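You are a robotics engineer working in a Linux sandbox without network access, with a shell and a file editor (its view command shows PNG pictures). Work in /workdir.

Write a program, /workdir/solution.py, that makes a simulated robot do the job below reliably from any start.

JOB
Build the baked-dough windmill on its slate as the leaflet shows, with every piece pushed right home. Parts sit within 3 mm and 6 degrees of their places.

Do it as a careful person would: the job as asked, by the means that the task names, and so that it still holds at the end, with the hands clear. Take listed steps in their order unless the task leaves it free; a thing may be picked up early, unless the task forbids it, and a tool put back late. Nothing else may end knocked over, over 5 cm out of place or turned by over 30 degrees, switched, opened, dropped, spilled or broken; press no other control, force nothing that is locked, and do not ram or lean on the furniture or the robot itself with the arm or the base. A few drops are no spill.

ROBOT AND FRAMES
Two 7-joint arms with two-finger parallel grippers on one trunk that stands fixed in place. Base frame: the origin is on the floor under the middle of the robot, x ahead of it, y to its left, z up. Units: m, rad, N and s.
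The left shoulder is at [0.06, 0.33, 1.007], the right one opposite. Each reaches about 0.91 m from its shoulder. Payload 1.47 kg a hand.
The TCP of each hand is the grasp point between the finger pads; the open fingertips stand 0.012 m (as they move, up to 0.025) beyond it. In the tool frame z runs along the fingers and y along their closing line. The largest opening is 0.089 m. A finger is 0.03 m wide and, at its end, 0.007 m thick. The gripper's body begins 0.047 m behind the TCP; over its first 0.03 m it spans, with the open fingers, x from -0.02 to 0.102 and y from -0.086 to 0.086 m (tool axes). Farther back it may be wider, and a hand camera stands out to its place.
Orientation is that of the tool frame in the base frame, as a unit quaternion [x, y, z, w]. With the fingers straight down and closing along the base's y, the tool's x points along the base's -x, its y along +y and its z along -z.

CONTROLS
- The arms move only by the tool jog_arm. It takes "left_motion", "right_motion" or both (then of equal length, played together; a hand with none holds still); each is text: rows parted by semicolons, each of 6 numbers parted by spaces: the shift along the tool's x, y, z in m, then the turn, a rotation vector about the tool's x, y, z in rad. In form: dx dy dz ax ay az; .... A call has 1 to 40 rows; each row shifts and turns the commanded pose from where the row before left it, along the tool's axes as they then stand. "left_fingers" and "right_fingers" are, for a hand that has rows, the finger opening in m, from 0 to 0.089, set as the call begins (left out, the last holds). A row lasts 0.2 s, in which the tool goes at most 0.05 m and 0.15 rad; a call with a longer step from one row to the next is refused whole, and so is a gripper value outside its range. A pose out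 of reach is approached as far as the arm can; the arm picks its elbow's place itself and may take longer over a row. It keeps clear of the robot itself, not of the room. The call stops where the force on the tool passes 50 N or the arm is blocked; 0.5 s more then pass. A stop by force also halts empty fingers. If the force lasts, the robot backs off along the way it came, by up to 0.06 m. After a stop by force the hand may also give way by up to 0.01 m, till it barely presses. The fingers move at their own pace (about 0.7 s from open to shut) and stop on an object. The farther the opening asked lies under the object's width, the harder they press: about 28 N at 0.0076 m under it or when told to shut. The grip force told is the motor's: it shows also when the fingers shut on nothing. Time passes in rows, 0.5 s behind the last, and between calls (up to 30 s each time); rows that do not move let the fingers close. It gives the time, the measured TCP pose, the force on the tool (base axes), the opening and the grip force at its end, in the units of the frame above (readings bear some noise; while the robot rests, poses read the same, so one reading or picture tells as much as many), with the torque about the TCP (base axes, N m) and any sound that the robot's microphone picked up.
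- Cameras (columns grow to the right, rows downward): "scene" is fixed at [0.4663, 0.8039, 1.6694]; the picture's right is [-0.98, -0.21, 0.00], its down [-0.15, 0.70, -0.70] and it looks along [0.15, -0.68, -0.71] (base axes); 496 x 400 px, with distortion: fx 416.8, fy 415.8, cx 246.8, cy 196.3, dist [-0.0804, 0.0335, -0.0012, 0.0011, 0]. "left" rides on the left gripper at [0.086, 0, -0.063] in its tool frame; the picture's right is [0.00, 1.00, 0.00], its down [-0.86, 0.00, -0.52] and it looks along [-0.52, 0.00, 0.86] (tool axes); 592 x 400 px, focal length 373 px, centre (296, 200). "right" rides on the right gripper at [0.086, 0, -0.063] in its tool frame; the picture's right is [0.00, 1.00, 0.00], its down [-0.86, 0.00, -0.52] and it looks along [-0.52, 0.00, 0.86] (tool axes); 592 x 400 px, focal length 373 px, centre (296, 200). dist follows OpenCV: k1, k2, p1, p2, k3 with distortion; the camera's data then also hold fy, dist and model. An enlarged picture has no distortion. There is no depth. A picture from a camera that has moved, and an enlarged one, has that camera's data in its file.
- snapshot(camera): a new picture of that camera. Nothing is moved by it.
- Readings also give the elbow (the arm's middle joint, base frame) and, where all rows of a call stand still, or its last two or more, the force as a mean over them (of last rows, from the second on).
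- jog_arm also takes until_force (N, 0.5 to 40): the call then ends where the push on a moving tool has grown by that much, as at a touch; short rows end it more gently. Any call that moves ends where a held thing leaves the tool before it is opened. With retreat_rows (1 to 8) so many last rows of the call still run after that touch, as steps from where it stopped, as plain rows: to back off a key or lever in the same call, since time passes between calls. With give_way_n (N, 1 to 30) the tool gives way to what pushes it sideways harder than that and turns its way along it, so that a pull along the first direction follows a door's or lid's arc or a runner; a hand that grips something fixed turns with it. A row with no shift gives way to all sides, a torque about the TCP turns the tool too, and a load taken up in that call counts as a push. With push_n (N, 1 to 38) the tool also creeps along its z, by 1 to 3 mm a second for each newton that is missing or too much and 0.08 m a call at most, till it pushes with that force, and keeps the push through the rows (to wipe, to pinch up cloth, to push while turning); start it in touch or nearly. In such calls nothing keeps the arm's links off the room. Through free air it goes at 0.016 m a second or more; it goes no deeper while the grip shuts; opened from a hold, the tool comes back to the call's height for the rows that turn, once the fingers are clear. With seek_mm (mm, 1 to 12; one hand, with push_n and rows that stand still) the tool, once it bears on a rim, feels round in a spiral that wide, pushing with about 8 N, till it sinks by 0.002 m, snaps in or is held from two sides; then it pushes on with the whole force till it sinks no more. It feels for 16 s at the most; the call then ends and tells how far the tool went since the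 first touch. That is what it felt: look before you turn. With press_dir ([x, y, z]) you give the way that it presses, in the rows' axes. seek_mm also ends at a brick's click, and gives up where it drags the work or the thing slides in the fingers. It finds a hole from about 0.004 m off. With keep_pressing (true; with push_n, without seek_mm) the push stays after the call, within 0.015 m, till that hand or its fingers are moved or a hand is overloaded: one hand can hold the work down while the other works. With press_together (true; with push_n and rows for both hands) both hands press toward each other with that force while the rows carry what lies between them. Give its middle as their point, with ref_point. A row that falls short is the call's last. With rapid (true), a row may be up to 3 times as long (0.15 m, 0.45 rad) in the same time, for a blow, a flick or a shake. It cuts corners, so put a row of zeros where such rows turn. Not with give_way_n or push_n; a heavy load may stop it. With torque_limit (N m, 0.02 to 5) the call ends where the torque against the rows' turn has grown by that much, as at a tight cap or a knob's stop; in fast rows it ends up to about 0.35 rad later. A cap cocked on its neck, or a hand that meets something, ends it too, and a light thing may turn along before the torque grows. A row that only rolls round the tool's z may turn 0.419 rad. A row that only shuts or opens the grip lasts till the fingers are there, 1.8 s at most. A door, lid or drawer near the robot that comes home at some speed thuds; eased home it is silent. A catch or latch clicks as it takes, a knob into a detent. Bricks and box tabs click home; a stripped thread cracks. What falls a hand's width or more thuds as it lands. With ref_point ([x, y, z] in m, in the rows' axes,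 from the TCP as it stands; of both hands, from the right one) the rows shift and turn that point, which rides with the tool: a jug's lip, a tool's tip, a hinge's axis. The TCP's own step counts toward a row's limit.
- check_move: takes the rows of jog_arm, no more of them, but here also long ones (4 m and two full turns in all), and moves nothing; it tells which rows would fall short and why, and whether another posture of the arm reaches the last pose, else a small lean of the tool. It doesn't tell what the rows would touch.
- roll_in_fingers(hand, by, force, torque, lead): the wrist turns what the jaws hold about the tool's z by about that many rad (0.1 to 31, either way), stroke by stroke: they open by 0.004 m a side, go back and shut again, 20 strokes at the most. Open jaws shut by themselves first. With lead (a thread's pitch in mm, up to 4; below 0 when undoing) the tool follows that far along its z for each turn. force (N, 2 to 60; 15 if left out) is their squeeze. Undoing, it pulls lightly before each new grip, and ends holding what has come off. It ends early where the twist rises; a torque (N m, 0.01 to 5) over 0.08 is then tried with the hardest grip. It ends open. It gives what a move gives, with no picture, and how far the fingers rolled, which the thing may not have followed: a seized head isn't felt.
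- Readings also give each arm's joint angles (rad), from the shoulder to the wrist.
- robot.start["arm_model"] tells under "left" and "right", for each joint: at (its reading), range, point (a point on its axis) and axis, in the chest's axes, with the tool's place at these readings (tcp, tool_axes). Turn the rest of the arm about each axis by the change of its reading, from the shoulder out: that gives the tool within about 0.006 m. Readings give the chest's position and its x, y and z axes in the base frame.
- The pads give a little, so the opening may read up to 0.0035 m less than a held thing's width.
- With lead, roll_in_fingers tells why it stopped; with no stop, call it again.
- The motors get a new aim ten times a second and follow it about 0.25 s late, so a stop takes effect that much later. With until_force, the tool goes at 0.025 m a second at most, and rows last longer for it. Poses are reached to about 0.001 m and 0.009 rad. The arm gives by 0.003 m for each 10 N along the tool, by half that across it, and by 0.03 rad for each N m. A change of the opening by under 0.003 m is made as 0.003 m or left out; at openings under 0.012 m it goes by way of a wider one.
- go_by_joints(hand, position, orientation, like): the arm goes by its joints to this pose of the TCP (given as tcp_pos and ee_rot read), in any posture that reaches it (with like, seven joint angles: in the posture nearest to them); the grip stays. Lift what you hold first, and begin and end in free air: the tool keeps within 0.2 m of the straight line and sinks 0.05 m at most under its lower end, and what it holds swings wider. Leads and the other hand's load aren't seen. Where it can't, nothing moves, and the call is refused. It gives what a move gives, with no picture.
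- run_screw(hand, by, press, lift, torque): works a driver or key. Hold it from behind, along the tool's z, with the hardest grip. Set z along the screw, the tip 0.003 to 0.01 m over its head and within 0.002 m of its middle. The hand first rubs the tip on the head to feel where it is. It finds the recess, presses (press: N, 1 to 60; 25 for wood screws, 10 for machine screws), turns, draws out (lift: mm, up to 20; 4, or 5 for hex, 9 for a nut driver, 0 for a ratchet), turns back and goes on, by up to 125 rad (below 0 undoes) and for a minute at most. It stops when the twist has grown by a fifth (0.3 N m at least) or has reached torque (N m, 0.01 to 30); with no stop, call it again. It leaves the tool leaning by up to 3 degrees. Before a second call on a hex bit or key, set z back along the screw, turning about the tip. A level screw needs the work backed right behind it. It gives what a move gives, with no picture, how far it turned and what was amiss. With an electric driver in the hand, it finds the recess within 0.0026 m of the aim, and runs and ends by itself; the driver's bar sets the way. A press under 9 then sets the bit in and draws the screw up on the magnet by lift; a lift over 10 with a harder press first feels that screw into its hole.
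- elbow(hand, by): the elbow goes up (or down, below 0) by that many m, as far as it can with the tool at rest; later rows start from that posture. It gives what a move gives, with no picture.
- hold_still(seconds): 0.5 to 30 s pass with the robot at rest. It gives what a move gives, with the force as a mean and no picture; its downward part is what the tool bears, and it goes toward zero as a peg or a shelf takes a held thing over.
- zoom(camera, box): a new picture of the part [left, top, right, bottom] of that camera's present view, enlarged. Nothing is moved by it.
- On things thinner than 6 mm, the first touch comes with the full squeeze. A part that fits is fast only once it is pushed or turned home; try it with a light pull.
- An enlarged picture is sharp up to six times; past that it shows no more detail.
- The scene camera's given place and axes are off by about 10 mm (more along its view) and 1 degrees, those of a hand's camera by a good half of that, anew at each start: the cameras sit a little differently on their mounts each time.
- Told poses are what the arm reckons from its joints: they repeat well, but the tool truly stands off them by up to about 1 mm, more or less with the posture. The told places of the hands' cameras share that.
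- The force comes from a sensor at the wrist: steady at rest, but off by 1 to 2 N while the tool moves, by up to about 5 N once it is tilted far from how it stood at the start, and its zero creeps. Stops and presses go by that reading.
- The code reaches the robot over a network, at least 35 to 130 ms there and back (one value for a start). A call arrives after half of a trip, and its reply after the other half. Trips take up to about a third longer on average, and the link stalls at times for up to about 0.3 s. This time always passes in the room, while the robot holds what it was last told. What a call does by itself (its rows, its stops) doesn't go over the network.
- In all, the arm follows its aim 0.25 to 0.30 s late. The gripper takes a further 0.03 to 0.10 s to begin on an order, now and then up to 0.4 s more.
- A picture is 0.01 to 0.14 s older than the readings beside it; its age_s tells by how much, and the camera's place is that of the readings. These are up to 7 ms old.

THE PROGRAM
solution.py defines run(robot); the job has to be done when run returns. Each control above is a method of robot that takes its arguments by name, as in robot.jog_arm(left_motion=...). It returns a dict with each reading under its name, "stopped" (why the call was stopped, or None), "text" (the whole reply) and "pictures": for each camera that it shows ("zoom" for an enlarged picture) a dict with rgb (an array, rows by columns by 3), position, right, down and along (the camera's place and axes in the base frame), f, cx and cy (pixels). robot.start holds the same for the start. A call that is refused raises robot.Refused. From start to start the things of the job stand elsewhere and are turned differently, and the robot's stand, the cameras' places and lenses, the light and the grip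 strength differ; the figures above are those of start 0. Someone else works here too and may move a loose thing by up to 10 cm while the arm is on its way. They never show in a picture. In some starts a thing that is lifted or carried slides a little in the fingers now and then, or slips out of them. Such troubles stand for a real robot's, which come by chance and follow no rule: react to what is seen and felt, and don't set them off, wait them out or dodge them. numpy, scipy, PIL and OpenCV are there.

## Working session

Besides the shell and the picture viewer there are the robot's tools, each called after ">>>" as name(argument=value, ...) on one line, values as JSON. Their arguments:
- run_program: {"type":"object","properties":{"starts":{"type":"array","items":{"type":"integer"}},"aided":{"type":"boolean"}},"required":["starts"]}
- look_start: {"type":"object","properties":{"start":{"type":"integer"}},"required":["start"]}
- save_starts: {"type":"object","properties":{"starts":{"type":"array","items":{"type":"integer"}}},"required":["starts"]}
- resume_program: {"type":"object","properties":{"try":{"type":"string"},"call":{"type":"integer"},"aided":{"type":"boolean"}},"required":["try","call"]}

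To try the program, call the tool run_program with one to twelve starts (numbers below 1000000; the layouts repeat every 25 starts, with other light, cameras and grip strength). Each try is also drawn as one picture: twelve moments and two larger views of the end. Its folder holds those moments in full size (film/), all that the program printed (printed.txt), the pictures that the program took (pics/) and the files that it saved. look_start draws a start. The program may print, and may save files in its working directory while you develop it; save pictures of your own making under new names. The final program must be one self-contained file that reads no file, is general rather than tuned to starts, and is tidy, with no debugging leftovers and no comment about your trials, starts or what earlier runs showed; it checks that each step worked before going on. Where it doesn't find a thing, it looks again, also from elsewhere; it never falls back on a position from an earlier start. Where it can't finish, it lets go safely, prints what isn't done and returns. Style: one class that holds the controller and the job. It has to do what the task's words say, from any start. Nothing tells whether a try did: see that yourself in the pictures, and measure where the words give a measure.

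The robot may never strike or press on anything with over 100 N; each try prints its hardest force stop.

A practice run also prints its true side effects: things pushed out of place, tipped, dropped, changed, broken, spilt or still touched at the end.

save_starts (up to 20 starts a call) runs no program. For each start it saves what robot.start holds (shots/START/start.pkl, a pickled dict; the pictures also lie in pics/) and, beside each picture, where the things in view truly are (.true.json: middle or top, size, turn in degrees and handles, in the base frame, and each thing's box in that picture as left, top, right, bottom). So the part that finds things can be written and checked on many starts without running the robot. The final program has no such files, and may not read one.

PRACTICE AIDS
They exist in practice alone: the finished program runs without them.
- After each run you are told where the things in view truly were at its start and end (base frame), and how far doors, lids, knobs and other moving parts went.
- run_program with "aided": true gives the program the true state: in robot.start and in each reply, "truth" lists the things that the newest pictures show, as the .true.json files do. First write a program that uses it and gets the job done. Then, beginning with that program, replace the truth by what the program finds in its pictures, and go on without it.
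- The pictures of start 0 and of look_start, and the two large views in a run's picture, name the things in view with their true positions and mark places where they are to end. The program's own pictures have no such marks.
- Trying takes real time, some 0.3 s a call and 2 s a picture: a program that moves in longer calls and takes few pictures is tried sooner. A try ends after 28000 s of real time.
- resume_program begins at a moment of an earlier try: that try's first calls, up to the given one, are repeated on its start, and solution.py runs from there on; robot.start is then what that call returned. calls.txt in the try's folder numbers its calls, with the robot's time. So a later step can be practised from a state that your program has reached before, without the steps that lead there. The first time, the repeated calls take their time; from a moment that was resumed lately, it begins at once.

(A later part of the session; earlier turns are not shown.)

```bash
cd /workdir && cat src/g_main.py | sed -n 470,1150p
```

```text
        for thing, leeway in zip(things, leeways):
            axes, squash, turns = np.eye(3), 1, leeway[3:]
            if thing.hand:
                axes, squash = self.tool(thing.hand)[:3, :3].T, min(1, self.opening(thing.hand) / thing.width)
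                turns = turns * min(1, thing.form.radius / 0.045) ** 1.5
            if thing.hand and thing.kind.wheel:
                axis = thing.frame[:3, 2]
                across = unit(np.cross(axes[1], axis))
                axes, turns = (across, np.cross(axis, across), axis), [*turns[:2], 2.5 * MM / thing.form.radius]
            pivots.append(framed(self.middle(thing), *axes))
            sizes.append(np.array([squash ** -0.3, squash, squash ** -0.3, 1]))
            spread += [leeway[:3], turns, 0.006 + (1 - squash) * np.array([0.15, 0.3])]
        spread = np.concatenate(spread)

        def placed(numbers, sized=True):
            moved = nudged(np.eye(4), about, numbers[:6])
            return [moved] + [(pivot if thing.hand else moved @ pivot) @ pose(row[:3], row[3:6])
                              @ (np.diag(size + [row[6], row[7], row[6], 0]) if sized else np.eye(4)) @ inv(pivot) @ thing.frame
                              for thing, row, pivot, size in zip(things, numbers[12:].reshape(-1, 8), pivots, sizes)]

        def cameras(numbers):
            return [camera(view) if view.hand == views[0].hand else nudged(camera(view), about, numbers[6:12]) for view in views]

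        def placing(numbers):
            backs = inv(np.array(cameras(numbers)))
            return [back @ frame for frame in placed(numbers) for back in backs]

        numbers = expected = last.numbers if last else np.zeros(len(spread))
        for reaches, together in (((28, 6), True), ((sweep, 6, 4), False), ((3, 2, 2), False))[bool(last):]:
            moved, *frames = placed(numbers)
            posed = [(t, moved @ t.frame) for t in mill] + list(zip(things, placed(numbers, False)[1:]))
            rest = self.screens(*self.built, *things)
            seen = [[] for _ in range(1 + len(things))]
            for view, eye in zip(views, cameras(numbers)):
                back = camera(view) @ inv(eye)
                screens = [(form, frame if form is view.screens[0][0] else back @ frame, margin) for form, frame, margin in view.screens + rest]
                bodies = [(t.form, back @ frame, -0.7 * MM if t is self.base else 0.5 * MM) for t, frame in posed]
                sights = [sighting(view, form, frame, screens + bodies[:i] + bodies[i + 1:]) for i, (form, frame, _) in enumerate(bodies)]
                joined = [i for i, (t, _) in enumerate(posed) if i < len(mill) or (together and not t.hand)]
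                seen[0].append(merged(view, [(sights[i], posed[i][0].frame) for i in joined]))
                for i in range(len(mill), len(posed)):
                    seen[1 + i - len(mill)].append(merged(view, []) if i in joined else sights[i])
            numbers = adjust(sum(seen, []), placing, spread / (4 if last else 1), reaches, numbers, expected)
        shown = np.array(placing(numbers)).reshape(-1, len(views), 4, 4)
        moved, *frames = placed(numbers, False)
        righted = [SimpleNamespace(**dict(vars(view), told=eye @ inv(camera(view)) @ view.told)) for view, eye in zip(views, cameras(numbers))]
        return SimpleNamespace(moved=moved, frames=frames, marks=[agreement(*pair)[0] for pair in zip(seen, shown)],
                               views=righted, numbers=numbers, start=things[0].frame)

    def watch(self, hand, thing, rim):
        """Sets the other hand to see a held piece and a place, along the closing line and across a sail; gives the hands that see."""
        skin = apply(thing.frame, thing.form.skin)
        lead = skin[np.argsort(length(skin - rim))[:len(skin) // 3]].mean(axis=0)
        points = [*(rim + 0.008 * SPHERE[::50] * [1, 1, 0] + [0, 0, 2 * MM]), *(lead + 0.008 * SPHERE[::50])]
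        own = unit(rim - (self.tool(hand) @ CAMERA)[:3, 3])
        costs = 4 * np.maximum(0.8 - np.abs(SPHERE @ self.tool(hand)[:3, 1]), 0) + 2 * (SPHERE @ own) ** 2 + 2 * (SPHERE[:, 2] + 0.5) ** 2
        choices = [0.6 * costs + 2.5 * (SPHERE @ thing.frame[:3, 0]) ** 2, costs] if thing.name.endswith('sail') else [costs]
        seen = any(self.aim(OTHER[hand], points, distance, choice, but=[thing]) for distance in (0.33, 0.42, 0.5) for choice in choices)
        return [hand, OTHER[hand]] if seen else [hand]

    # ------------------------------------------------------------ choosing holds

    def station(self, thing, frame, rise, cloud, cost=0):
        """What each hold costs each hand at a pose of a piece that is entered or left by a rise; at first only as bounds."""
        grips, frames, up = holds(thing.kind), frame @ thing.kind.alike, unit(rise)
        heads = frames[:, None] @ grips.heads
        floor = max((apply(frame, thing.form.corners) @ up).min(), self.ground(apply(frame, thing.form.middle)[:2]) if up[2] > 0.9 else -np.inf)
        dips = np.full(heads.shape[:2], -floor)
        for width in set(grips.spans):
            dips[:, grips.spans == width] += (up @ heads[:, grips.spans == width, :3, :3] @ gripper(*openings(width)).corners.T).min(axis=-1)
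        gaps = np.float32(2 * (up @ frames[:, :3] @ grips.tools[:, :, 3].T + dips[:, grips.group]))
        hopeful = heads[..., :3, 3] @ up + dips > -0.025
        efforts = np.full((2, *hopeful.shape), np.inf, np.float32)
        efforts[:, hopeful] = np.add(self.efforts(heads[hopeful], rise), cost)
        return SimpleNamespace(grips=grips, frames=frames, rise=rise, cloud=cloud, gaps=gaps, efforts=efforts, exact=np.zeros(gaps.shape, bool),
                               least=(efforts[..., grips.group] + crowding(gaps)).min(axis=1), seat=None)

    def efforts(self, tools, rise):
        poses = np.vstack([tools, tools @ BACK_OFF, shifted(tools, rise)])
        slant = 0.3 * np.arccos(np.clip(-tools[:, :3, 2] @ unit(rise), -1, 1)) + 3 * np.maximum((tools @ CAMERA)[:, :3, 2] @ unit(rise) + 0.2, 0)
        return [effort(self.arms[hand], poses, 0.03).reshape(3, -1).max(axis=0) + slant for hand in HANDS]

    def best_turn(self, station, side, hold):
        return (station.efforts[side, :, station.grips.group[hold]] + crowding(station.gaps[:, hold])).argmin()

    def probe(self, station, side, hold):
        """Makes the cost of a hold at a station exact; tells whether it was so already."""
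        grips, turn = station.grips, self.best_turn(station, side, hold)
        if station.exact[turn, hold]:
            return True
        tool, form = station.frames[turn] @ grips.tools[hold], gripper(*openings(grips.widths[hold]))
        gap = np.inf
        for frame, slack in ((tool, 0), (tool @ at_mm(0, 0, -18), 0), (tool @ at_mm(0, 0, -40), MM), (tool @ BACK_OFF, 8 * MM),
                             (shifted(tool, station.rise / 2), 0), (shifted(tool, station.rise), MM)):
            if gap > -3 * MM:
                gap = min(gap, nearness(form, frame, station.cloud) - slack)
                station.gaps[turn, hold] = min(station.gaps[turn, hold], self.headroom(form, frame) - slack)
        kin = np.flatnonzero(grips.group == grips.group[hold])
        station.gaps[turn, kin] = np.minimum(station.gaps[turn, kin], np.where(station.exact[turn, kin], np.inf,
                                                                              gap + length((grips.tools[kin] - grips.tools[hold])[:, :3, 3])))
        station.exact[turn, hold] = True
        station.least[:, kin] = (station.efforts[:, :, grips.group[hold], None] + crowding(station.gaps[:, kin])).min(axis=1)
        return False

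    def link(self, source, target, worst=np.inf):
        """The cheapest hold that serves at two stations, or None."""
        grips, best, probes = source.grips, None, 0
        untried = grips.costs.copy()
        while probes < 3000:
            totals = untried + source.least + target.least
            side, hold = np.unravel_index(totals.argmin(), totals.shape)
            if totals[side, hold] >= (best.cost - 0.05 - 0.002 * probes if best else worst):
                break
            cost, exact = totals[side, hold], False
            while not exact and cost < totals[side, hold] + 1:
                exact = all(self.probe(end, side, hold) for end in sorted((source, target), key=lambda end: -end.least[side, hold]))
                cost, probes = grips.costs[side, hold] + source.least[side, hold] + target.least[side, hold], probes + 1
            if exact:
                untried[side, hold] = np.inf
                start, goal = (end.frames[self.best_turn(end, side, hold)] for end in (source, target))
                if cost < (best.cost if best else worst) and all(np.isfinite(self.efforts((frame @ grips.tools[hold])[None], end.rise)[side])
                                                                 for frame, end in ((start, source), (goal, target))):
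                    best = SimpleNamespace(cost=cost, hand=HANDS[side], tool=grips.tools[hold], width=grips.widths[hold],
                                           kin=(side, grips.group == grips.group[hold]),
                                           start=start, rise=source.rise, goal=goal, target=target)
        return best

    def free_spots(self, thing, count):
        """Places with the most room round them: on the board, or else on the table at its ends."""
        spots, depth = self.spots(0.01), apply(self.board.frame, self.board.form.corners)[:, 0]
        heights = self.ground(spots)
        level = np.all([self.ground(spots + 0.6 * thing.form.radius * way) == heights for way in SPHERE[240:260, :2]], axis=0)
        spots = spots[level & (heights <= self.board.frame[2, 3]) & (np.abs(spots[:, 0] - depth.mean()) < np.ptp(depth) / 2 - 0.02)]
        room = KDTree(np.vstack([self.cloud(thing, self.board)[::3, :2], self.reserved])).query(spots)[0] - thing.form.radius
        merit, chosen = np.minimum(room, 0.05) - 0.05 * length(spots - [0.52, 0]) + 2 * (self.ground(spots) - TABLE), []
        while len(chosen) < count and (room > 0.008).any():
            chosen.append(spots[np.where(room > 0.008, merit, -1).argmax()])
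            room[length(spots - chosen[-1]) < 0.13] = 0
        return chosen

    def seat_station(self, thing, seat):
        goal = seat.parent.frame @ seat.place
        station = self.station(thing, goal, goal[:3, 2] * (seat.depth + HOVER), self.near(goal[:3, 3], thing))
        station.seat = seat
        station.gaps[:, station.grips.makeshift], station.least[:, station.grips.makeshift] = -np.inf, np.inf
        return station

    def near(self, place, but):
        cloud = self.cloud(but)
        return cloud[length(cloud - place) < 0.3]

    def rests(self, thing):
        """Stations at which a piece may be set down to be taken anew: on a free spot, or with its tab in a free slot."""
        kind, stations = thing.kind, []
        for spot in self.free_spots(thing, 3):
            cloud = self.near([*spot, TABLE], thing)
            for stance, cost in [(stance, 0) for stance in kind.steady] + [(lean, LAST_RESORT) for lean in kind.leans]:
                folds = np.sum(kind.alike[:, :3, :3] @ stance[2, :3] @ stance[2, :3] > 0.999)
                for turn in spin(Z, np.arange(0, 360 / folds, 30)) @ stance @ pose(-kind.form.middle):
                    height = self.ground(spot) - apply(turn, kind.form.corners)[:, 2].min()
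                    stations.append(self.station(thing, shifted(turn, [*spot, height]), Z * LIFT, cloud, cost))
        for (x, y), turn in product(((0, -11), (-72, -70), (72, -70)), (0, 180)) if kind.sunk == 0 else ():
            place = at_mm(x, y, 0) @ spin(Z, turn)
            if nearness(kind.form, self.base.frame @ place, self.cloud(thing, self.base)) > 3 * MM:
                stations.append(self.seat_station(thing, SimpleNamespace(parent=self.base, place=place, depth=9 * MM)))
        return stations

    def route(self, thing, seat):
        """The hold with which to take a piece: to its seat, or to a rest from which it can get there in one or two more moves."""
        ideal = seat.parent.frame @ seat.place
        off = apply(inv(ideal), self.middle(thing)) - thing.form.middle
        rise = ideal[:3, 2] * (seat.depth + HOVER - off[2]) if length(off[:2]) < 6 * MM and abs(off[2]) < seat.depth else Z * LIFT
        source, target = self.station(thing, thing.frame, rise, self.near(self.middle(thing), thing)), self.seat_station(thing, seat)
        best = self.link(source, target)
        if not best or best.cost > 6:
            rests, worst = self.rests(thing), best.cost - 1 if best else 20
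            for rest in sorted(rests, key=lambda r: least_between(source, r) + least_between(r, target))[:25]:
                second = self.link(rest, target, min(worst, 2 * worst - least_between(source, rest)))
                first = second and self.link(source, rest, 2 * worst - second.cost)
                if first:
                    best, worst = first, (first.cost + second.cost) / 2
            if not best and self.link(source, source):
                lasts = list(islice((rest for rest in sorted(rests, key=lambda r: least_between(r, target)) if self.link(rest, target)), 40))
                pairs = sorted(product(rests, lasts), key=lambda pair: least_between(source, pair[0]) + least_between(*pair))[:400]
                best = next(filter(None, (self.link(*pair) and self.link(source, pair[0]) for pair in pairs)), None)
        return best

    def route_aside(self, thing):
        """The hold with which to take a piece to a free spot."""
        source, best = self.station(thing, thing.frame, Z * LIFT, self.near(self.middle(thing), thing)), None
        for rest in sorted(self.rests(thing), key=lambda r: least_between(source, r))[:25]:
            best = not rest.seat and self.link(source, rest, best.cost if best else np.inf) or best
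        return best

    # ------------------------------------------------------------ handling

    def close_on(self, thing, plan):
        """Takes hold of a piece where it is; gives the tool pose that was aimed at."""
        hand, wide = plan.hand, openings(plan.width)[0] * MM
        self.park(OTHER[hand])
        if self.drift(hand) > 0.5:
            self.park(hand)
        self.travel(hand, plan.start @ plan.tool @ BACK_OFF, wide)
        self.spot(thing, [self.look(hand)])
        goal = nearest_alike(thing.kind, thing.frame, plan.start) @ plan.tool
        self.glide(hand, goal @ at_mm(0, 0, -45))
        if not self.glide(hand, goal, 4 * MM, until_force=5):
            if length((self.tool(hand) - goal)[:3, 3]) > 3.5 * MM:
                self.lose(thing, 'could not be reached by the fingers')
            self.glide(hand, shifted(self.tool(hand), Z * MM))
        self.move(hand, opening=plan.width + 1.5 * MM)
        for thing.width in (plan.width, plan.width - 3 * MM):
            self.move(hand, opening=thing.width - min(thing.kind.squeeze, 3 if plan.width < 0.015 else 4) * MM, rest=3)
< truncated lines 214-399 >
... level one is aimed a little high, as an axle lifts easily; one on the tower toward a line just before its axis,
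        so that the play does not add up when the sails are pushed on. The tries end early where they make the seat give way.
        """
        hand, ideal = thing.hand, seat.parent.frame @ seat.place
        level, lean = ideal[2, 2] < 0.5, (apply(self.base.frame, TOWER - 0.5 * MM * Y) - ideal[:3, 3]) * [1, 1, 0]
        bias = Z * 0.3 * MM if level else np.clip(0.6 * lean, -0.6 * MM, 0.6 * MM) * (length(lean) < 0.01)
        self.travel(hand, shifted(goal, ideal[:3, 2] * (seat.depth + HOVER)) @ inv(thing.grasp))
        eyes, first = self.watch(hand, thing, self.rim(thing, seat)), None
        for count, (*aside, turn) in enumerate(DITHER):
            shift = ideal[:3, :2] @ aside if count > 1 else bias
            fit = self.line_up(eyes, thing, goal, seat, np.append(shift, ideal[:3, 2] * turn / thing.form.radius))
            first = first or fit
            if level and ((first.home - fit.home)[:3, 3] @ fit.axes[:, 2] > 3.5 * MM or fit.marks[0] < first.marks[0] - 0.15):
                break
            self.jolted = level
            if self.slide_in(eyes, thing, goal, seat, fit) if level else self.lower_in(thing, seat, fit):
                self.let_go(hand)
                thing.frame, thing.seat = ideal, seat
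                return self.verify(thing, eyes)
            self.glide(hand, shifted(self.tool(hand), fit.axes[:, 2] * (seat.depth + 10 * MM - self.short_of(thing, fit)[2])), 3 * MM)
        raise RuntimeError(f'the {thing.name} does not go in')

    def home_or_cocked(self, fit, thing):
        """The fitted pose of a piece in its seat, unless one in which it is stuck on its way in suits the pictures markedly better."""
        form, tilt = thing.form, 8 * MM / thing.form.radius
        others = [(other, fit.moved @ frame, margin) for other, frame, margin in self.screens(thing)]
        moves = RANDOM.normal(size=(8000, 6)) * [2 * MM, 2 * MM, 4 * MM, tilt, tilt, tilt / 3]
        guesses = fit.moved @ thing.frame @ pose(form.middle + 6 * MM * Z + moves[:, :3], moves[:, 3:]) @ pose(-form.middle)
        frames = [fit.frames[0], *(frame for _, frame in search(fit.views, thing.kind, guesses, [2 * MM] * 3 + [tilt / 2] * 3, others))]
        home, *marks = (refine(fit.views, form, frame, NEARLY / 3, (2, 1.5), others)[1] for frame in frames)
        return frames[np.argmax([home + 0.09, *marks])]

    def sits(self, thing, views):
        """Whether pictures show a piece where it should be on the mill, and the pose that they show; it cannot be deeper than its seat."""
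        fits = [self.register(views, self.middle(thing), [thing], [LOOSE], sweep) for sweep in (8, 28)]
        fit = max(fits, key=lambda fit: ((inv(fit.moved @ thing.frame) @ fit.frames[0])[2, 3] > -3 * MM, sum(fit.marks)))
        thing.mark = fit.marks[1]
        frame = inv(fit.moved) @ (fit.frames[0] if thing.mark > PLAIN else self.home_or_cocked(fit, thing))
        shift, angle = offset(thing.kind, frame, thing.frame)
        return thing.mark > FOUND and shift < 2.5 * MM and angle < 4 * DEG + 1.5 * MM / thing.form.radius, frame

    def verify(self, thing, eyes):
        """Checks that a piece that was let go sits right, if need be from more sides."""
        good, frame = self.sits(thing, [self.look(eye, self.middle(thing), field) for eye in eyes for field in (0.12, 1)])
        if not good:
            views = self.study(thing, 0.15)
            good, frame = self.sits(thing, views) if views else (good, frame)
        if not good:
            thing.frame, thing.mark = frame, thing.mark if thing.mark > PLAIN else 0
            raise RuntimeError(f'the {thing.name} does not sit right')
        self.note(thing, frame)

    def note(self, thing, frame):
        """Takes a piece to be home in its seat, and as far aside within its play as a fitted pose tells."""
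        ideal = thing.seat.parent.frame @ thing.seat.place
        thing.frame = ideal @ pose((apply(inv(ideal) @ frame, thing.form.middle) - thing.form.middle) * [1, 1, 0])

    def due(self, thing):
        """Where a built piece would be if no joint had play."""
        return self.due(thing.seat.parent) @ thing.seat.place if thing.seat else thing.frame

    def fit_tower(self, views, about, tower):
        """Fits the pieces of the tower where they were or, if that does not serve, from starts farther and farther back."""
        known, fits = [thing.frame for thing in tower], []
        for frames in [known] + [[shifted(self.due(thing), back * MM * self.base.frame[:3, 1]) for thing in tower] for back in range(0, 14, 2)]:
            for thing, frame in zip(tower, frames):
                thing.frame = frame
            fits.append(self.register(views, about, tower, [LOOSE] * len(tower), 8))
            if fits[-1].marks[1] > 0.78 and min(fits[-1].marks[:6]) > CLEAR:
                break
        for thing, frame in zip(tower, known):
            thing.frame = frame
        return max(fits, key=lambda fit: 4 * fit.marks[0] + sum(fit.marks))

    def gauge(self):
        """Fits the tower piece by piece to a picture from each side; gives how far the roof and what it carries are off on average."""
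        tower, target = [t for t in self.built if t.frame[2, 3] > self.base.frame[2, 3] + 0.03], apply(self.base.frame, TOWER + 0.09 * Z)
        self.park(HANDS[1])
        views = [self.look(hand, target, 0.3) for hand in HANDS if self.aim(hand, [target], 0.36, slanting(-50 * SIDE[hand], 60), but=self.things())]
        fit = len(views) == 2 and self.fit_tower(views, target, tower)
        if not fit or min(fit.marks[:6]) < FOUND:
            self.park(HANDS[0])
            raise RuntimeError('the tower does not show well')
        offsets = []
        for thing, frame, mark in zip(tower, inv(fit.moved) @ np.array(fit.frames), fit.marks[1:]):
            seat = thing.seat.parent.frame @ thing.seat.place
            if mark < FOUND or ('storey' in thing.name and offset(thing.kind, frame, seat)[0] > 3 * MM):
                frame = seat
            self.note(thing, frame)
            offsets.append(apply(frame, thing.form.middle) - apply(self.due(thing), thing.form.middle))
        return np.mean(offsets[4:], axis=0) * [1, 1, 0]

    def place(self, thing, goal, station):
        if station.seat:
            self.insert(thing, goal, station.seat)
        else:
            self.set_down(thing, goal)

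    def put_away(self, thing):
        """Lays a held piece on the board: in a steady stance if the hold allows one, else as it hangs."""
        side, grips = HANDS.index(thing.hand), holds(thing.kind)
        hold = length((grips.tools - inv(thing.grasp))[:, :3].reshape(-1, 12)).argmin()
        self.park(OTHER[thing.hand])
        for rest in sorted(self.rests(thing), key=lambda r: r.least[side, hold] + (5 if r.seat else 0)):
            while not self.probe(rest, side, hold):
                pass
            if np.isfinite(rest.least[side, hold]):
                self.place(thing, rest.frames[self.best_turn(rest, side, hold)], rest)
                thing.mark = thing.mark if rest.seat else 0
                return
        self.abandon(thing)

    def abandon(self, thing):
        """Lowers a piece from the parked hand until it or the hand meets the board, and lets it go."""
        hand = thing.hand
        self.park(OTHER[hand])
        self.park(hand)
        for spot in self.free_spots(thing, 6):
            if self.reach(hand, shifted(self.tool(hand), [*spot, ABOVE_ALL + 2 * thing.form.radius] - self.middle(thing))):
                self.glide(hand, shifted(self.tool(hand), Z * (TABLE - self.middle(thing)[2])), 4 * MM, until_force=4)
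                break
        self.let_go(hand)
        thing.mark = 0

    def clear_hands(self):
        """Draws empty hands back from whatever they are close to."""
        for hand in HANDS:
            if not self.load(hand) and next(self.room_at(hand, [self.tool(hand)], None))[0] < 0.015:
                self.let_go(hand)

    # ------------------------------------------------------------ the steps

    def persist(self, task, step, *arguments, tries=TRIES):
        """Tries a step, each time with empty hands, until it tells that it is done."""
        for _ in range(tries):
            try:
                self.clear_hands()
                if self.base.mark < FOUND:
                    self.check_base()
                for thing in filter(None, map(self.load, HANDS)):
                    self.put_away(thing)
                if self.jolted:
                    self.set_upright()
                if step(*arguments):
                    return
            except (RuntimeError, self.robot.Refused) as trouble:
                print(f'Trying again: {trouble}.')
        raise RuntimeError(f'{task} did not work')

    def carry(self, thing, seat=None):
        """Takes a piece to its seat or to a rest on the way there, or without a seat out of the way; tells whether it has arrived.

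        A hold with which that goes wrong costs more from then on.
        """
        self.make_sure_of(thing)
        plan = self.route(thing, seat) if seat else self.route_aside(thing)
        if not plan:
            self.draw_out(thing)
        thing.kind.holds.costs[plan.kin] += 1
        self.pick(thing, plan)
        self.place(thing, plan.goal, plan.target)
        thing.kind.holds.costs[plan.kin] -= 1
        return plan.target.seat is seat

    def askew(self):
        """By how many degrees the base has to turn for the mill to face the robot."""
        return np.degrees(np.arctan2(-self.base.frame[1, 1], self.base.frame[0, 1]))

    def swivel(self, centre):
        """Draws the base to a spot and turns it by up to a quarter, with the fingers in two slots; tells whether it then faces the robot.

        The fingers lean to get in corner first, and are set upright for the turn.
        """
        base, end, turn = self.base, tip(IN_SLOTS), np.clip(self.askew(), -95, 95)
        erect = max(pose(TOWER + Z * (end - 7 * MM)) @ spin(Z, [0, 90, 180, 270]) @ spin(X, 180), key=lambda tool: (base.frame @ tool)[0, 0])
        leaning = erect @ pose([-7 * MM, 0, end + MM]) @ spin(Y, 25) @ pose([14.5 * MM, 0, -end])
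        there = levelled(shifted(base.frame, [*(centre - base.frame[:2, 3]), 0]), base.frame[2, 3])
        turning = there @ spin(Z, [*np.linspace(0, turn, 26), turn - 3 * np.sign(turn)]) @ erect
        hand = min(HANDS, key=lambda h: effort(self.arms[h], np.array([base.frame @ leaning, *turning])).max())
        self.park(OTHER[hand])
        self.travel(hand, base.frame @ leaning @ BACK_OFF, IN_SLOTS)
        self.spot(base, [self.look(hand)])
        for aside in (0, 1.2, -1.2, 2.4, -2.4):
            goal = base.frame @ leaning @ at_mm(0, aside, 0)
            self.glide(hand, shifted(goal, Z * 18 * MM))
            self.glide(hand, goal, 3 * MM, until_force=5)
            if self.tool(hand)[2, 3] < goal[2, 3] + 3 * MM:
                self.move(hand, np.vstack([straight(goal, there @ leaning, 4 * MM), straight(there @ leaning, there @ erect, 2 * MM), turning]))
                self.base_at(levelled(self.tool(hand) @ inv(erect), base.frame[2, 3]))
                break
        self.glide(hand, shifted(self.tool(hand), Z * 0.06), 6 * MM)
        self.check_base()
        return abs(self.askew()) < 15

    def face_base(self):
        """Turns a base that faces away, as the hands cannot reach round the mill; first clears the room for that."""
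        if abs(self.askew()) > 15:
            spots = self.spots(0.005, self.base.frame[:3, 3], 0.12)
            spots = spots[spots[:, 0] + SWEEP < self.back() + 5 * MM]
            swept = np.array([KDTree(apply(t.frame, t.form.cloud)[:, :2]).query(spots)[0] < SWEEP for t in (self.rack, *self.pieces)])
            best = np.argmin([9, *(t.form.radius for t in self.pieces)] @ swept + 0.2 * length(spots - self.base.frame[:2, 3]))
            self.reserved = self.spots(0.01, spots[best], SWEEP)
            for thing in compress(self.pieces, swept[1:, best]):
                self.persist(f'setting the {thing.name} aside', self.carry, thing)
            self.persist('turning the base', self.swivel, spots[best])
            self.reserved = self.reserved[:0]

    def plumb(self, roof):
        """Draws the tower upright by its roof where the play of its joints has added up; tells whether no more can be done about that.

        Until the mill is complete it is drawn a little to the front, as each piece that is pushed on takes it back.
        A hold on the fantail would turn the roof if it went sideways, so that serves only against a marked lean along the tail.
        """
        tail = roof.frame[:3, 1]
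        lean = self.gauge() + (0.6 * MM * tail if len(self.built) <= len(self.pieces) else 0)
        station = length(lean) > UPRIGHT and self.station(roof, roof.frame, Z * MM, self.near(self.middle(roof), roof))
        plan = station and self.link(station, station, np.inf if abs(lean @ tail) > 1.6 * UPRIGHT else LAST_RESORT)
        if plan:
            self.close_on(roof, plan)
            self.glide(plan.hand, shifted(self.tool(plan.hand), -lean if plan.cost < LAST_RESORT else -(lean @ tail) * tail), 0.5 * MM)
            self.let_go(plan.hand)
        return not plan

    def set_upright(self):
        self.jolted = False
        for roof in [t for t in self.built if t.name == 'roof']:
            with suppress(RuntimeError):
                self.persist('setting the tower upright', self.plumb, roof, tries=4)

    def mount(self, name, carrier, place, depth):
        """One step of the leaflet."""
        seat = SimpleNamespace(parent=next(t for t in self.built if t.name == carrier), place=place, depth=depth)
        spares = [t for t in self.pieces if t.name == name and not any(t is b for b in self.built)]
        thing = min(spares, key=lambda t: length(self.middle(t) - apply(seat.parent.frame, place[:3, 3])))
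        self.persist(f'mounting the {name}', self.carry, thing, seat)
        self.built.append(thing)
        self.set_upright()

    def finish(self):
        """Leaves both hands empty and out of the way."""
        self.clear_hands()
        for hand in HANDS:
            if self.load(hand):
                self.abandon(self.load(hand))
            self.park(hand)

    def build(self):
        try:
            self.survey()
            self.face_base()
            for name, carrier, seat, depth in leaflet():
                self.mount(name, carrier, seat, depth * MM)
        except (RuntimeError, self.robot.Refused) as trouble:
            print(f'Stopped: {trouble}. Not mounted: {", ".join(name for name, *_ in leaflet()[len(self.built) - 1:])}.')
        try:
            self.finish()
        except (RuntimeError, self.robot.Refused) as trouble:
            print(f'The hands could not be put away: {trouble}.')


def run(robot):
    Windmill(robot).build()
```

```bash
cd /workdir && sed -n 680,872p src/g_main.py
```

```text
        self.move(hand, opening=plan.width + 1.5 * MM)
        for thing.width in (plan.width, plan.width - 3 * MM):
            self.move(hand, opening=thing.width - min(thing.kind.squeeze, 3 if plan.width < 0.015 else 4) * MM, rest=3)
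            if self.gripping(hand):
                break
        if not self.gripping(hand) or abs(self.opening(hand) - thing.width + MM) > 3 * MM:
            self.lose(thing, 'is not between the fingers')
        return goal

    def pick(self, thing, plan):
        """Takes a piece up."""
        hand, goal = plan.hand, self.close_on(thing, plan)
        thing.hand, thing.studied = hand, False
        thing.grasp = shifted(inv(plan.tool), (inv(self.tool(hand)) @ goal)[:3, 3] * [1, 0, 1])
        self.glide(hand, shifted(self.tool(hand), plan.rise), 6 * MM, rest=1)

    def let_go(self, hand):
        """Opens the fingers and draws them back."""
        thing = self.load(hand)
        if thing:
            thing.hand = None
        self.move(hand, opening=openings(thing.width)[0] * MM if thing else self.opening(hand) + PLAY * MM, rest=3)
        self.move(hand, np.vstack([straight(self.tool(hand), self.tool(hand) @ at_mm(0, 0, -24), 8 * MM),
                                   straight(self.tool(hand) @ at_mm(0, 0, -24), self.tool(hand) @ BACK_OFF)]))

    def set_down(self, thing, goal):
        hand = thing.hand
        self.travel(hand, shifted(goal, Z * LIFT) @ inv(thing.grasp))
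        self.glide(hand, shifted(goal, Z * 12 * MM) @ inv(thing.grasp))
        self.glide(hand, shifted(goal, -Z * 4 * MM) @ inv(thing.grasp), 2 * MM, until_force=3)
        self.let_go(hand)
        thing.frame = goal
        if self.settled(thing) is goal:
            thing.mark = 0

    def draw_out(self, thing):
        """Draws a piece that offers no hold some way into the open, with the fingertips on top of it."""
        form, middle = thing.form, self.middle(thing)
        cloud, skin = self.near(middle, thing), apply(thing.frame, form.skin)
        top = skin[np.argmax(skin[:, 2] - length((skin - middle)[:, :2]))]
        ways = 0.04 * unit(SPHERE[238:262] * [1, 1, 0]) + RANDOM.normal(size=(24, 3)) * [0.01, 0.01, 0]
        way = max(ways, key=lambda way: sum(nearness(form, shifted(thing.frame, share * way + 3 * MM * Z), cloud) for share in (0.2, 0.4, 0.7, 1)))
        tools = [pose(top + 8 * MM * Z) @ upright(-along) @ spin(Z, roll) @ spin(X, 180) @ pose(-Z * tip(0))
                 for along, roll in product(SPHERE[SPHERE[:, 2] < -0.6], range(0, 360, 45))]
        costs = np.array(self.efforts(np.array(tools), way + LIFT * Z)) + 3 * np.array(tools)[:, 2, 2]
        for side, index in zip(*np.unravel_index(np.argsort(costs, axis=None)[:np.isfinite(costs).sum()], costs.shape)):
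            hand, tool, shut = HANDS[side], tools[index], gripper(4, 4)
            stages = (tool @ BACK_OFF, tool, shifted(tool, -8 * MM * Z), shifted(tool, way - 8 * MM * Z))
            if all(min(nearness(shut, stage, cloud), self.headroom(shut, stage)) > 2 * MM for stage in stages):
                self.park(OTHER[hand])
                self.travel(hand, tool @ BACK_OFF, 4 * MM)
                self.glide(hand, tool, 0.01)
                self.glide(hand, shifted(tool, -12 * MM * Z), MM, until_force=2.5)
                self.glide(hand, shifted(self.tool(hand), way), 3 * MM, until_force=6)
                self.glide(hand, shifted(self.tool(hand), 8 * MM * Z) @ BACK_OFF, 0.01)
                thing.frame = shifted(thing.frame, way / 2)
                break
        self.lose(thing, 'offered no hold where it lay')

    def slides(self, fit, thing):
        """The likeliest poses of a piece that may have slid or twisted between the fingers, by the pictures of a fit."""
        kind, pivot, others = thing.kind, self.tool(thing.hand) @ pose(Z * 0.012), self.screens(thing)

        def varied(frame, count, spread):
            moves = RANDOM.normal(size=(count, 6)) * spread
            return pivot @ pose(moves[:, :3], moves[:, 3:]) @ inv(pivot) @ frame

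        guesses = [frame for _, frame in search(fit.views, kind, varied(thing.frame, 10000, SLID), [2 * MM] * 3 + [0.05] * 3, others)]
        guesses, fits = [*guesses, *varied(thing.frame, 16, TWISTED)], []
        for share in (1, 0.6, 0.3):
            reaches = (12 * share + 2, 6 * share + 2, 3, 2)
            fits += [refine(fit.views, kind.form, guess, [2 * MM] * 3 + [0.04] * 3, reaches, others) for guess in guesses]
            fits.sort(key=lambda found: -found[1])
            guesses = [guess for frame, *_ in fits[:2] for guess in varied(frame, 6, share * TWISTED)]
        return [frame for frame, *_ in fits[:2]]

    def sight(self, eyes, thing, goal, seat, last=None, engaged=False):
        """Fits a held piece and its seat to new pictures, going on from the last fit if that still serves; None if they do not show.

        The fit tells the tool pose at which the piece would be home, the axes of its seat, and how far that itself stands out.
        """
        parent, hand, held, rim = seat.parent, thing.hand, thing.frame, self.rim(thing, seat)
        views = [self.look(eye, (rim + self.middle(thing)) / 2, 0.12) for eye in eyes]
        if thing.kind.wheel:
            views.append(self.look(hand, self.middle(thing), 0.06))
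        things, leeways = [thing], [IN_HAND]
        if parent is not self.base:
            things, leeways = [thing, parent], [IN_HAND, SEATED if parent.frame[2, 2] > 0.5 else HUNG]
        fits = [self.register(views, rim, things, leeways, 8, last)] if last else []
        if not last or max(np.subtract(last.marks, fits[0].marks)) > 0.1:
            fits += [self.register(views, rim, things, leeways, sweep) for sweep in (8, 28)]
            best = max(fits, key=lambda fit: sum(fit.marks))
            for thing.frame in self.slides(best, thing) if not engaged and best.marks[1] < CLEAR else ():
                fits += [self.register(views, rim, things, leeways, sweep) for sweep in (8, 28)]
        fit = max(fits, key=lambda fit: sum(fit.marks) - np.dot((15, 0.6), offset(thing.kind, fit.frames[0], held)))
        thing.frame, thing.grasp = fit.start, inv(self.tool(hand)) @ fit.start
        known = fit.moved @ parent.frame @ seat.place
        found = known if parent is self.base else fit.frames[1] @ seat.place
        if known[2, 2] > 0.5 and length((found - known)[:3, 3]) > ASTRAY:
            found = known
        play = (found - known)[:3, 3]
        fit.home = shifted(fit.moved @ goal, play) @ inv(fit.frames[0]) @ self.tool(hand)
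        fit.axes, fit.slack = found[:3, :3], max(0, play @ found[:3, 2])
        return fit if min(fit.marks) > FOUND else None

    def rim(self, thing, seat):
        """Where a piece first meets its seat."""
        return apply(seat.parent.frame @ seat.place, Z * (seat.depth + min(0, thing.form.corners[:, 2].min())))

    def short_of(self, thing, fit):
        """By what shift and turn, in the axes of its seat, a held piece is off its place."""
        return (miss((fit.home @ thing.grasp)[None], thing.frame[None])[0].reshape(2, 3) @ fit.axes).ravel()

    def line_up(self, eyes, thing, goal, seat, aside):
        """Brings a held piece just before its seat, a little shifted and turned aside; gives the last fit.

        A push that misses would twist the piece or shift the tower, so it takes a sure fit; a little less so with each new hold.
        """
        fit, level, needed = None, goal[2, 2] ** 2 < 0.5, SURE - 0.03 * thing.doubts
        for _ in range(5):
            fit = self.sight(eyes, thing, goal, seat, fit if fit and fit.marks[1] > needed else None)
            if not fit:
                self.base.mark = 0
                raise RuntimeError(f'the {thing.name} or its seat does not look as it should')
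            fit.home = nudged(fit.home, (fit.home @ thing.grasp)[:3, 3], aside)
            error, sure = self.short_of(thing, fit), fit.marks[1] > needed
            self.glide(thing.hand, shifted(fit.home, fit.axes[:, 2] * (seat.depth + (6 * MM if sure else 12 * MM))), 6 * MM)
            if sure and length(error[:2]) < (0.8 if level else 1.5) * MM and length(error[3:]) < 0.02:
                break
        if not sure:
            thing.doubts += 1
            raise RuntimeError(f'the {thing.name} does not show well enough in the hand')
        if length(self.short_of(thing, fit)[3:]) > 0.06:
            raise RuntimeError(f'the hand cannot turn the {thing.name} to its seat')
        return fit

    def lower_in(self, thing, seat, fit):
        """Presses a piece down into its seat; tells whether it may be let go.

        The grip narrows a socket, so a piece that has one only comes down the last of the way as the fingers open.
        """
        self.glide(thing.hand, shifted(fit.home, fit.axes[:, 2] * -3 * MM), 2 * MM, until_force=7 if seat.parent is self.base else 4)
        return self.short_of(thing, fit)[2] < (seat.depth + MM if thing.form.holes else 3 * MM)

    def slide_in(self, eyes, thing, goal, seat, fit):
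        """Pushes a piece level into its seat; tells whether it is home.

        The tower tips under a push that is too light to be felt on the move, so the hand goes by stages and feels and looks between them.
        """
        hand, axis, seen, allowed, threaded = thing.hand, fit.axes[:, 2], fit, 0, False
        calm = self.felt(hand)
        heights = [seat.depth - 4.5 * MM, *np.linspace(seat.depth - 7.5 * MM, 3 * MM, round(seat.depth / 0.005))]
        for stage, height in enumerate(heights):
            free = self.glide(hand, shifted(fit.home, axis * (height - allowed)), 2 * MM, until_force=4)
            push = (self.felt(hand) - calm) @ axis / TIPPING
            latest = self.sight(eyes, thing, goal, seat, seen, engaged=True)
            if latest:
                seen, threaded = latest, bool(thing.form.holes) and self.short_of(thing, latest)[2] < seat.depth - THREADED
            yielded = (fit.home - seen.home)[:3, 3] @ axis
            shifts = not latest or latest.marks[0] < fit.marks[0] - 0.22 or push + (yielded - allowed) / (3.5 * MM) > 1 or yielded > 5 * MM
            if not free or (shifts and (height > heights[-1] or push > 0.5)):
                if threaded:
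                    self.glide(hand, shifted(self.tool(hand), axis * max(yielded, 0)), MM)
                    self.shove(thing, self.sight(eyes, thing, goal, seat, seen, engaged=True) or fit)
                return threaded
            allowed = yielded if stage else 0
        self.glide(hand, shifted(fit.home, -axis * (np.clip(allowed + seen.slack, -MM, 4 * MM) + 0.5 * MM)), MM, until_force=4)
        return True

    def shove(self, thing, fit):
        """Lets go of a piece that binds on the axle and pushes it home with the fingertips, as drawing it back would pull the axle out."""
        hand, axis, gap = thing.hand, fit.axes[:, 2], 18 * MM
        outer = apply(fit.home @ thing.grasp, thing.form.middle) + axis * (4.5 * MM - min(fit.slack, 4 * MM))
        across = unit(np.cross(axis, self.tool(hand)[:3, 1]))
        tool = framed(outer + axis * tip(gap), across, np.cross(across, axis), -axis)
        ready = shifted(tool, axis * (self.short_of(thing, fit)[2] + HOVER))
        self.let_go(hand)
        self.travel(hand, ready, gap)
        self.glide(hand, tool, 1.5 * MM, until_force=4)
        self.glide(hand, shifted(self.tool(hand), axis * 3 * MM))

    def felt(self, hand):
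        self.now = self.robot.hold_still(seconds=1)
        return np.array(self.now[hand + '_force'])

    def insert(self, thing, goal, seat):
        """Brings a held piece before its seat, lines it up by both cameras and pushes it home.

        A level one is aimed a little high, as an axle lifts easily; one on the tower toward a line just before its axis,
        so that the play does not add up when the sails are pushed on. The tries end early where they make the seat give way.
        """
        hand, ideal = thing.hand, seat.parent.frame @ seat.place
        level, lean = ideal[2, 2] < 0.5, (apply(self.base.frame, TOWER - 0.5 * MM * Y) - ideal[:3, 3]) * [1, 1, 0]
```

```bash
cd /workdir && for s in 258 264 253 271; do echo == $s; ls runs/033_start$s | head; ls runs/033_start$s/film | tr '\n' ' '; ls runs/033_start$s/pics | wc -l; cat runs/033_start$s/printed.txt; done; head -5 runs/033_start258/calls.txt; cat src/f_plan.py | sed -n 1,141p
```

```text
== 258
calls.txt
film
film.png
pics
printed.txt
solution.py
00_0s.png 01_29s.png 02_74s.png 03_101s.png 04_173s.png 05_236s.png 06_332s.png 07_418s.png 08_590s.png 09_737s.png 10_983s.png 11_1081s.png 202
Trying again: the right arm was held up on its way.
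Trying again: the right arm was held up on its way.
Trying again: the right arm was held up on its way.
Trying again: the right arm was held up on its way.
Trying again: the right arm was held up on its way.
Trying again: the right arm was held up on its way.
Trying again: the right arm was held up on its way.
Trying again: the right arm was held up on its way.
Trying again: the right arm was held up on its way.
Trying again: the right arm was held up on its way.
Stopped: mounting the picket fence did not work. Not mounted: picket fence, gallery deck, large storey, medium storey, small storey, roof, finial, axle, dark sail, light sail, hub cap.
== 264
calls.txt
film
film.png
pics
printed.txt
solution.py
00_0s.png 01_48s.png 02_111s.png 03_166s.png 04_248s.png 05_354s.png 06_559s.png 07_773s.png 08_1012s.png 09_1183s.png 10_1387s.png 11_1611s.png 558
== 253
calls.txt
film
film.png
pics
printed.txt
solution.py
00_0s.png 01_44s.png 02_114s.png 03_186s.png 04_270s.png 05_439s.png 06_619s.png 07_951s.png 08_1115s.png 09_1310s.png 10_1621s.png 11_1885s.png 624
Trying again: the one-window wall does not sit right.
Trying again: the wheat sheaf slipped out.
Trying again: the wheat sheaf offered no hold where it lay.
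== 271
calls.txt
film
film.png
pics
printed.txt
solution.py
00_0s.png 01_61s.png 02_115s.png 03_196s.png 04_326s.png 05_458s.png 06_726s.png 07_945s.png 08_1178s.png 09_1457s.png 10_1703s.png 11_2068s.png 544
Trying again: the gallery deck slipped out.
Trying again: the gallery deck could not be reached by the fingers.
Trying again: the gallery deck could not be reached by the fingers.
Trying again: the light sail slipped out.
Trying again: the light sail or its seat does not look as it should.
Trying again: the light sail or its seat does not look as it should.
Trying again: the light sail or its seat does not look as it should.
Trying again: the light sail slipped out.
numpy/_core/fromnumeric.py:3860: RuntimeWarning: Mean of empty slice.
  return _methods._mean(a, axis=axis, dtype=dtype,
numpy/_core/_methods.py:144: RuntimeWarning: invalid value encountered in scalar divide
  ret = ret.dtype.type(ret / rcount)
Traceback (most recent call last):
  File "solution.py", line 2143, in run
    Windmill(robot).build()
    ~~~~~~~~~~~~~~~~~~~~~^^
  File "solution.py", line 2133, in build
    self.mount(name, carrier, seat, depth * MM)
    ~~~~~~~~~~^^^^^^^^^^^^^^^^^^^^^^^^^^^^^^^^^
  File "solution.py", line 2116, in mount
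    self.persist(f'mounting the {name}', self.carry, thing, seat)
    ~~~~~~~~~~~~^^^^^^^^^^^^^^^^^^^^^^^^^^^^^^^^^^^^^^^^^^^^^^^^^
  File "solution.py", line 2025, in persist
    if step(*arguments):
       ~~~~^^^^^^^^^^^^
  File "solution.py", line 2036, in carry
    self.make_sure_of(thing)
    ~~~~~~~~~~~~~~~~~^^^^^^^
  File "solution.py", line 1449, in make_sure_of
    self.seek(thing)
    ~~~~~~~~~^^^^^^^
  File "solution.py", line 1435, in seek
    self.hunt(thing, views, stances, self.spots(grain(kind.form) * 0.7, place, 0.025))
    ~~~~~~~~~^^^^^^^^^^^^^^^^^^^^^^^^^^^^^^^^^^^^^^^^^^^^^^^^^^^^^^^^^^^^^^^^^^^^^^^^^
  File "solution.py", line 1390, in hunt
    thing.mark, thing.frame = max(fits, key=lambda fit: fit[0], default=(0, pose([*spots[0], TABLE])))
                                                                                   ~~~~~^^^
IndexError: index 0 is out of bounds for axis 0 with size 0
1 4.3 s go_by_joints
2 8.0 s go_by_joints
3 13.8 s jog_arm
4 14.0 s snapshot
5 19.5 s jog_arm


# ---------------------------------------------------------------- grasps and paths

SPHERE = directions(500)
PLAY = 9
BACK_OFF = at_mm(0, 0, -70)


def holds(kind):
    """The ways to hold a piece: tool poses in its frame, the widths between the pads, costs for each hand, and groups that point alike."""
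    if kind.holds is None:
        rows, heads, spans = [], [], []
        for grip, angle in product(kind.grips, range(0, 360, 15)):
            low, high = grip.corners.min(axis=0), grip.corners.max(axis=0)
            closing, width = np.eye(3)[grip.axis], (high - low)[grip.axis]
            forward_axis = apply(spin(closing, angle), np.roll(closing, 1))
            frame = grip.turn @ framed((low + high) / 2, np.cross(closing, forward_axis), closing, forward_axis)
            both = [frame @ pose(-Z * 0.018) @ spin(Z, turn) for turn in (0, 180)]
            fresh = []
            for flip, head in enumerate(both):
                if not any(np.abs(kind.alike @ head - known).max(axis=(1, 2)).min() < 1e-5 and span == width for known, span in zip(heads, spans)):
                    fresh.append((len(heads), flip))
                    heads.append(head)
                    spans.append(width)
            lines = [[0] if c else np.linspace(a, b, int((b - a) / MM) + 1) for a, b, c in zip(low, high, closing)]
            face = apply(inv(frame) @ grip.turn, np.stack(np.meshgrid(*lines), axis=-1).reshape(-1, 3))[:, ::2]
            x, y, z = apply(inv(frame), kind.form.cloud).T
            middle = apply(inv(frame), kind.form.middle)[::2]
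            for side in np.array([0, -4, 4, -8, 8, -11, 11, -15, 15]) * MM if fresh else ():
                under = face[np.abs(face[:, 0] - side) < 13 * MM]
                if len(under) < 8:
                    continue
                wider = (np.abs(x - side) < 16.5 * MM) & (np.abs(np.abs(y) - width / 2 - 11 * MM) < 10 * MM)
                deepest = min(z[wider].min(initial=1) - 1.3 * MM, z[np.abs(x - side) < 28 * MM].min() + 50 * MM,
                              under[:, 1].min() + np.clip(np.ptp(under[:, 1]) - 1.2 * MM, 7.5 * MM, 24 * MM))
                for end in deepest - np.array([0, 1.5, 3, 4.5, 6.5, 9, 12, 15]) * MM:
                    patch = under[under[:, 1] < end - MM]
                    if len(patch) >= 6 and end - patch[:, 1].min() > 4.9 * MM:
                        cost = (grip.cost + 0.6 * np.log(max(1, 14 * MM / (end - patch[:, 1].min())))
                                + 0.4 * np.log(max(1, 6 * MM / length(patch.std(axis=0))))
                                + abs(patch[:, 0].mean() - side) / 0.04 + length(patch.mean(axis=0) - middle) / 0.12)
                        rows += [(number, side * (1 - 2 * flip), end - tip(width), width, cost) for number, flip in fresh]
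        group, side, depth, widths, costs = np.array(rows).T
        group, heads = group.astype(int), np.array(heads)
        tools = heads[group] @ pose(np.column_stack([side, 0 * side, depth + 0.018]))
        _, first, group = np.unique(group, return_index=True, return_inverse=True)
        kind.holds = SimpleNamespace(tools=tools, widths=widths, costs=np.tile(costs, (2, 1)), makeshift=costs >= LAST_RESORT, group=group,
                                     heads=tools[first], spans=widths[first])
    return kind.holds


def openings(width):
    """The openings (mm) between which the fingers go on a thing of some width."""
    narrow = round(width / MM)
    return min(89, narrow + PLAY), narrow


def nearness(form, frame, cloud, within=0.03):
    """The least gap between a shape at a pose and a cloud of points."""
    points = apply(inv(frame), cloud)
    points = points[np.all((points > form.corners.min(axis=0) - within) & (points < form.corners.max(axis=0) + within), axis=1)]
    return min(gap_to(body, points).min(initial=within) for body in form.solids)


def effort(arm, tools, spare=0.0):
    """How awkward tool poses are for an arm; endless where it cannot reach them."""
    angles, room = posture(arm, tools)
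    costs = (np.clip(1 - room / 0.03, 0, 1) + 2 * np.maximum(np.abs(angles[:, 6]) - 2.3, 0) + 0.05 * np.abs(angles[:, 6])
             + 0.2 * np.abs(angles[:, 4]) + np.maximum(0.6 - angles[:, 5], 0) + 2 * np.maximum(angles[:, 3] - 2.4, 0))
    inboard = tools[:, 1, 3] * np.sign(arm.shoulder[1]) < -0.22
    return np.where(at_ease(arm, angles, tools, spare) & (room > 0.006) & (np.abs(angles[:, 6]) < 2.8) & ~inboard, costs, np.inf)


def straight(start, end, stride=0.035):
    """The poses of a straight move, one for each row."""
    turn = turn_of(inv(start) @ end)
    count = max(1, int(np.ceil(max(length((end - start)[:3, 3]) / stride, length(turn) / 0.12))))
    shares = np.arange(1, count + 1)[:, None] / count
    return pose(shares * (end - start)[:3, 3]) @ start @ pose(turn=shares * turn)


def swing(arm, start, end):
    """The poses on the way that the joints take evenly, kept from sagging."""
    (first, last), _ = posture(arm, np.array([start, end]))
    count = int(np.abs(last - first).max() / 0.1) + 2
    path = forward(arm, first + np.linspace(0, 1, count)[1:, None] * (last - first))[0]
    path[:, 2, 3] = np.maximum(path[:, 2, 3], min(start[2, 3], end[2, 3]))
    path[-1] = end
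    return np.vstack([straight(a, b, 0.045) for a, b in zip([start, *path], path)])


def postures_along(arm, angles, path):
    """The postures that an arm takes on a path, or None where it would not keep up."""
    rows = []
    for goal in path:
        angles = follow(arm, follow(arm, angles, goal[None]), goal[None])
        rows.append(angles[0])
    return np.array(rows) if at_ease(arm, np.array(rows), path)[len(rows) // 8:].all() else None


def limbs(arm, angles):
    """Points along the arm from the shoulder to the fingers, for rows of joint angles."""
    tools, points, _ = forward(arm, angles)
    joints = np.concatenate([points[:, [1, 3, 5]], apply(tools, [(0, 0, -0.22), (0, 0, -0.04), (0.07, 0, -0.07)])], axis=1)
    return np.concatenate([joints[:, :-1] + share * np.diff(joints, axis=1) for share in (0.25, 0.5, 0.75, 1)], axis=1)


def crowding(gaps):
    """What it costs to work with so little room."""
    return np.where(gaps > MM, 2 * np.clip(1 - (gaps - MM) / (7 * MM), 0, 1) ** 2, np.inf)


def least_between(one, other):
    """What a hold that serves at two stations costs at the least."""
    return min(99, (one.grips.costs + one.least + other.least).min())


def viewpoints(target, ways, distance):
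    """Tool poses whose camera looks at a target along each of some ways, rolled all round."""
    right = unit(np.cross(ways, X + 2 * Z))
    cameras = np.array([framed(target - distance * w, r, np.cross(w, r), w) for w, r in zip(ways, right)])
    return cameras[:, None] @ spin(Z, np.arange(0, 360, 15)) @ inv(CAMERA)


def slanting(heading, degrees):
    """For each direction of view, the cost of being off one that leans from straight down toward a heading."""
    return 4 * np.arccos(SPHERE @ apply(spin(Z, heading) @ spin(Y, -degrees), -Z))


def nearest_alike(kind, frame, wanted):
    """Of the poses in which a piece looks the same, the one that is turned most like a wanted one."""
    frames = frame @ kind.alike
    return frames[np.einsum('nij,ij->n', frames[:, :3, :3], wanted[:3, :3]).argmax()]


def offset(kind, frame, wanted):
    """How far (m) and by what angle a piece is off a wanted pose."""
    frame = nearest_alike(kind, frame, wanted)
    angle = length(turn_of(inv(wanted) @ frame)) if len(kind.alike) < 24 else np.arccos(min(1, frame[:3, 2] @ wanted[:3, 2]))
    return length(apply(frame, kind.form.middle) - apply(wanted, kind.form.middle)), angle
```

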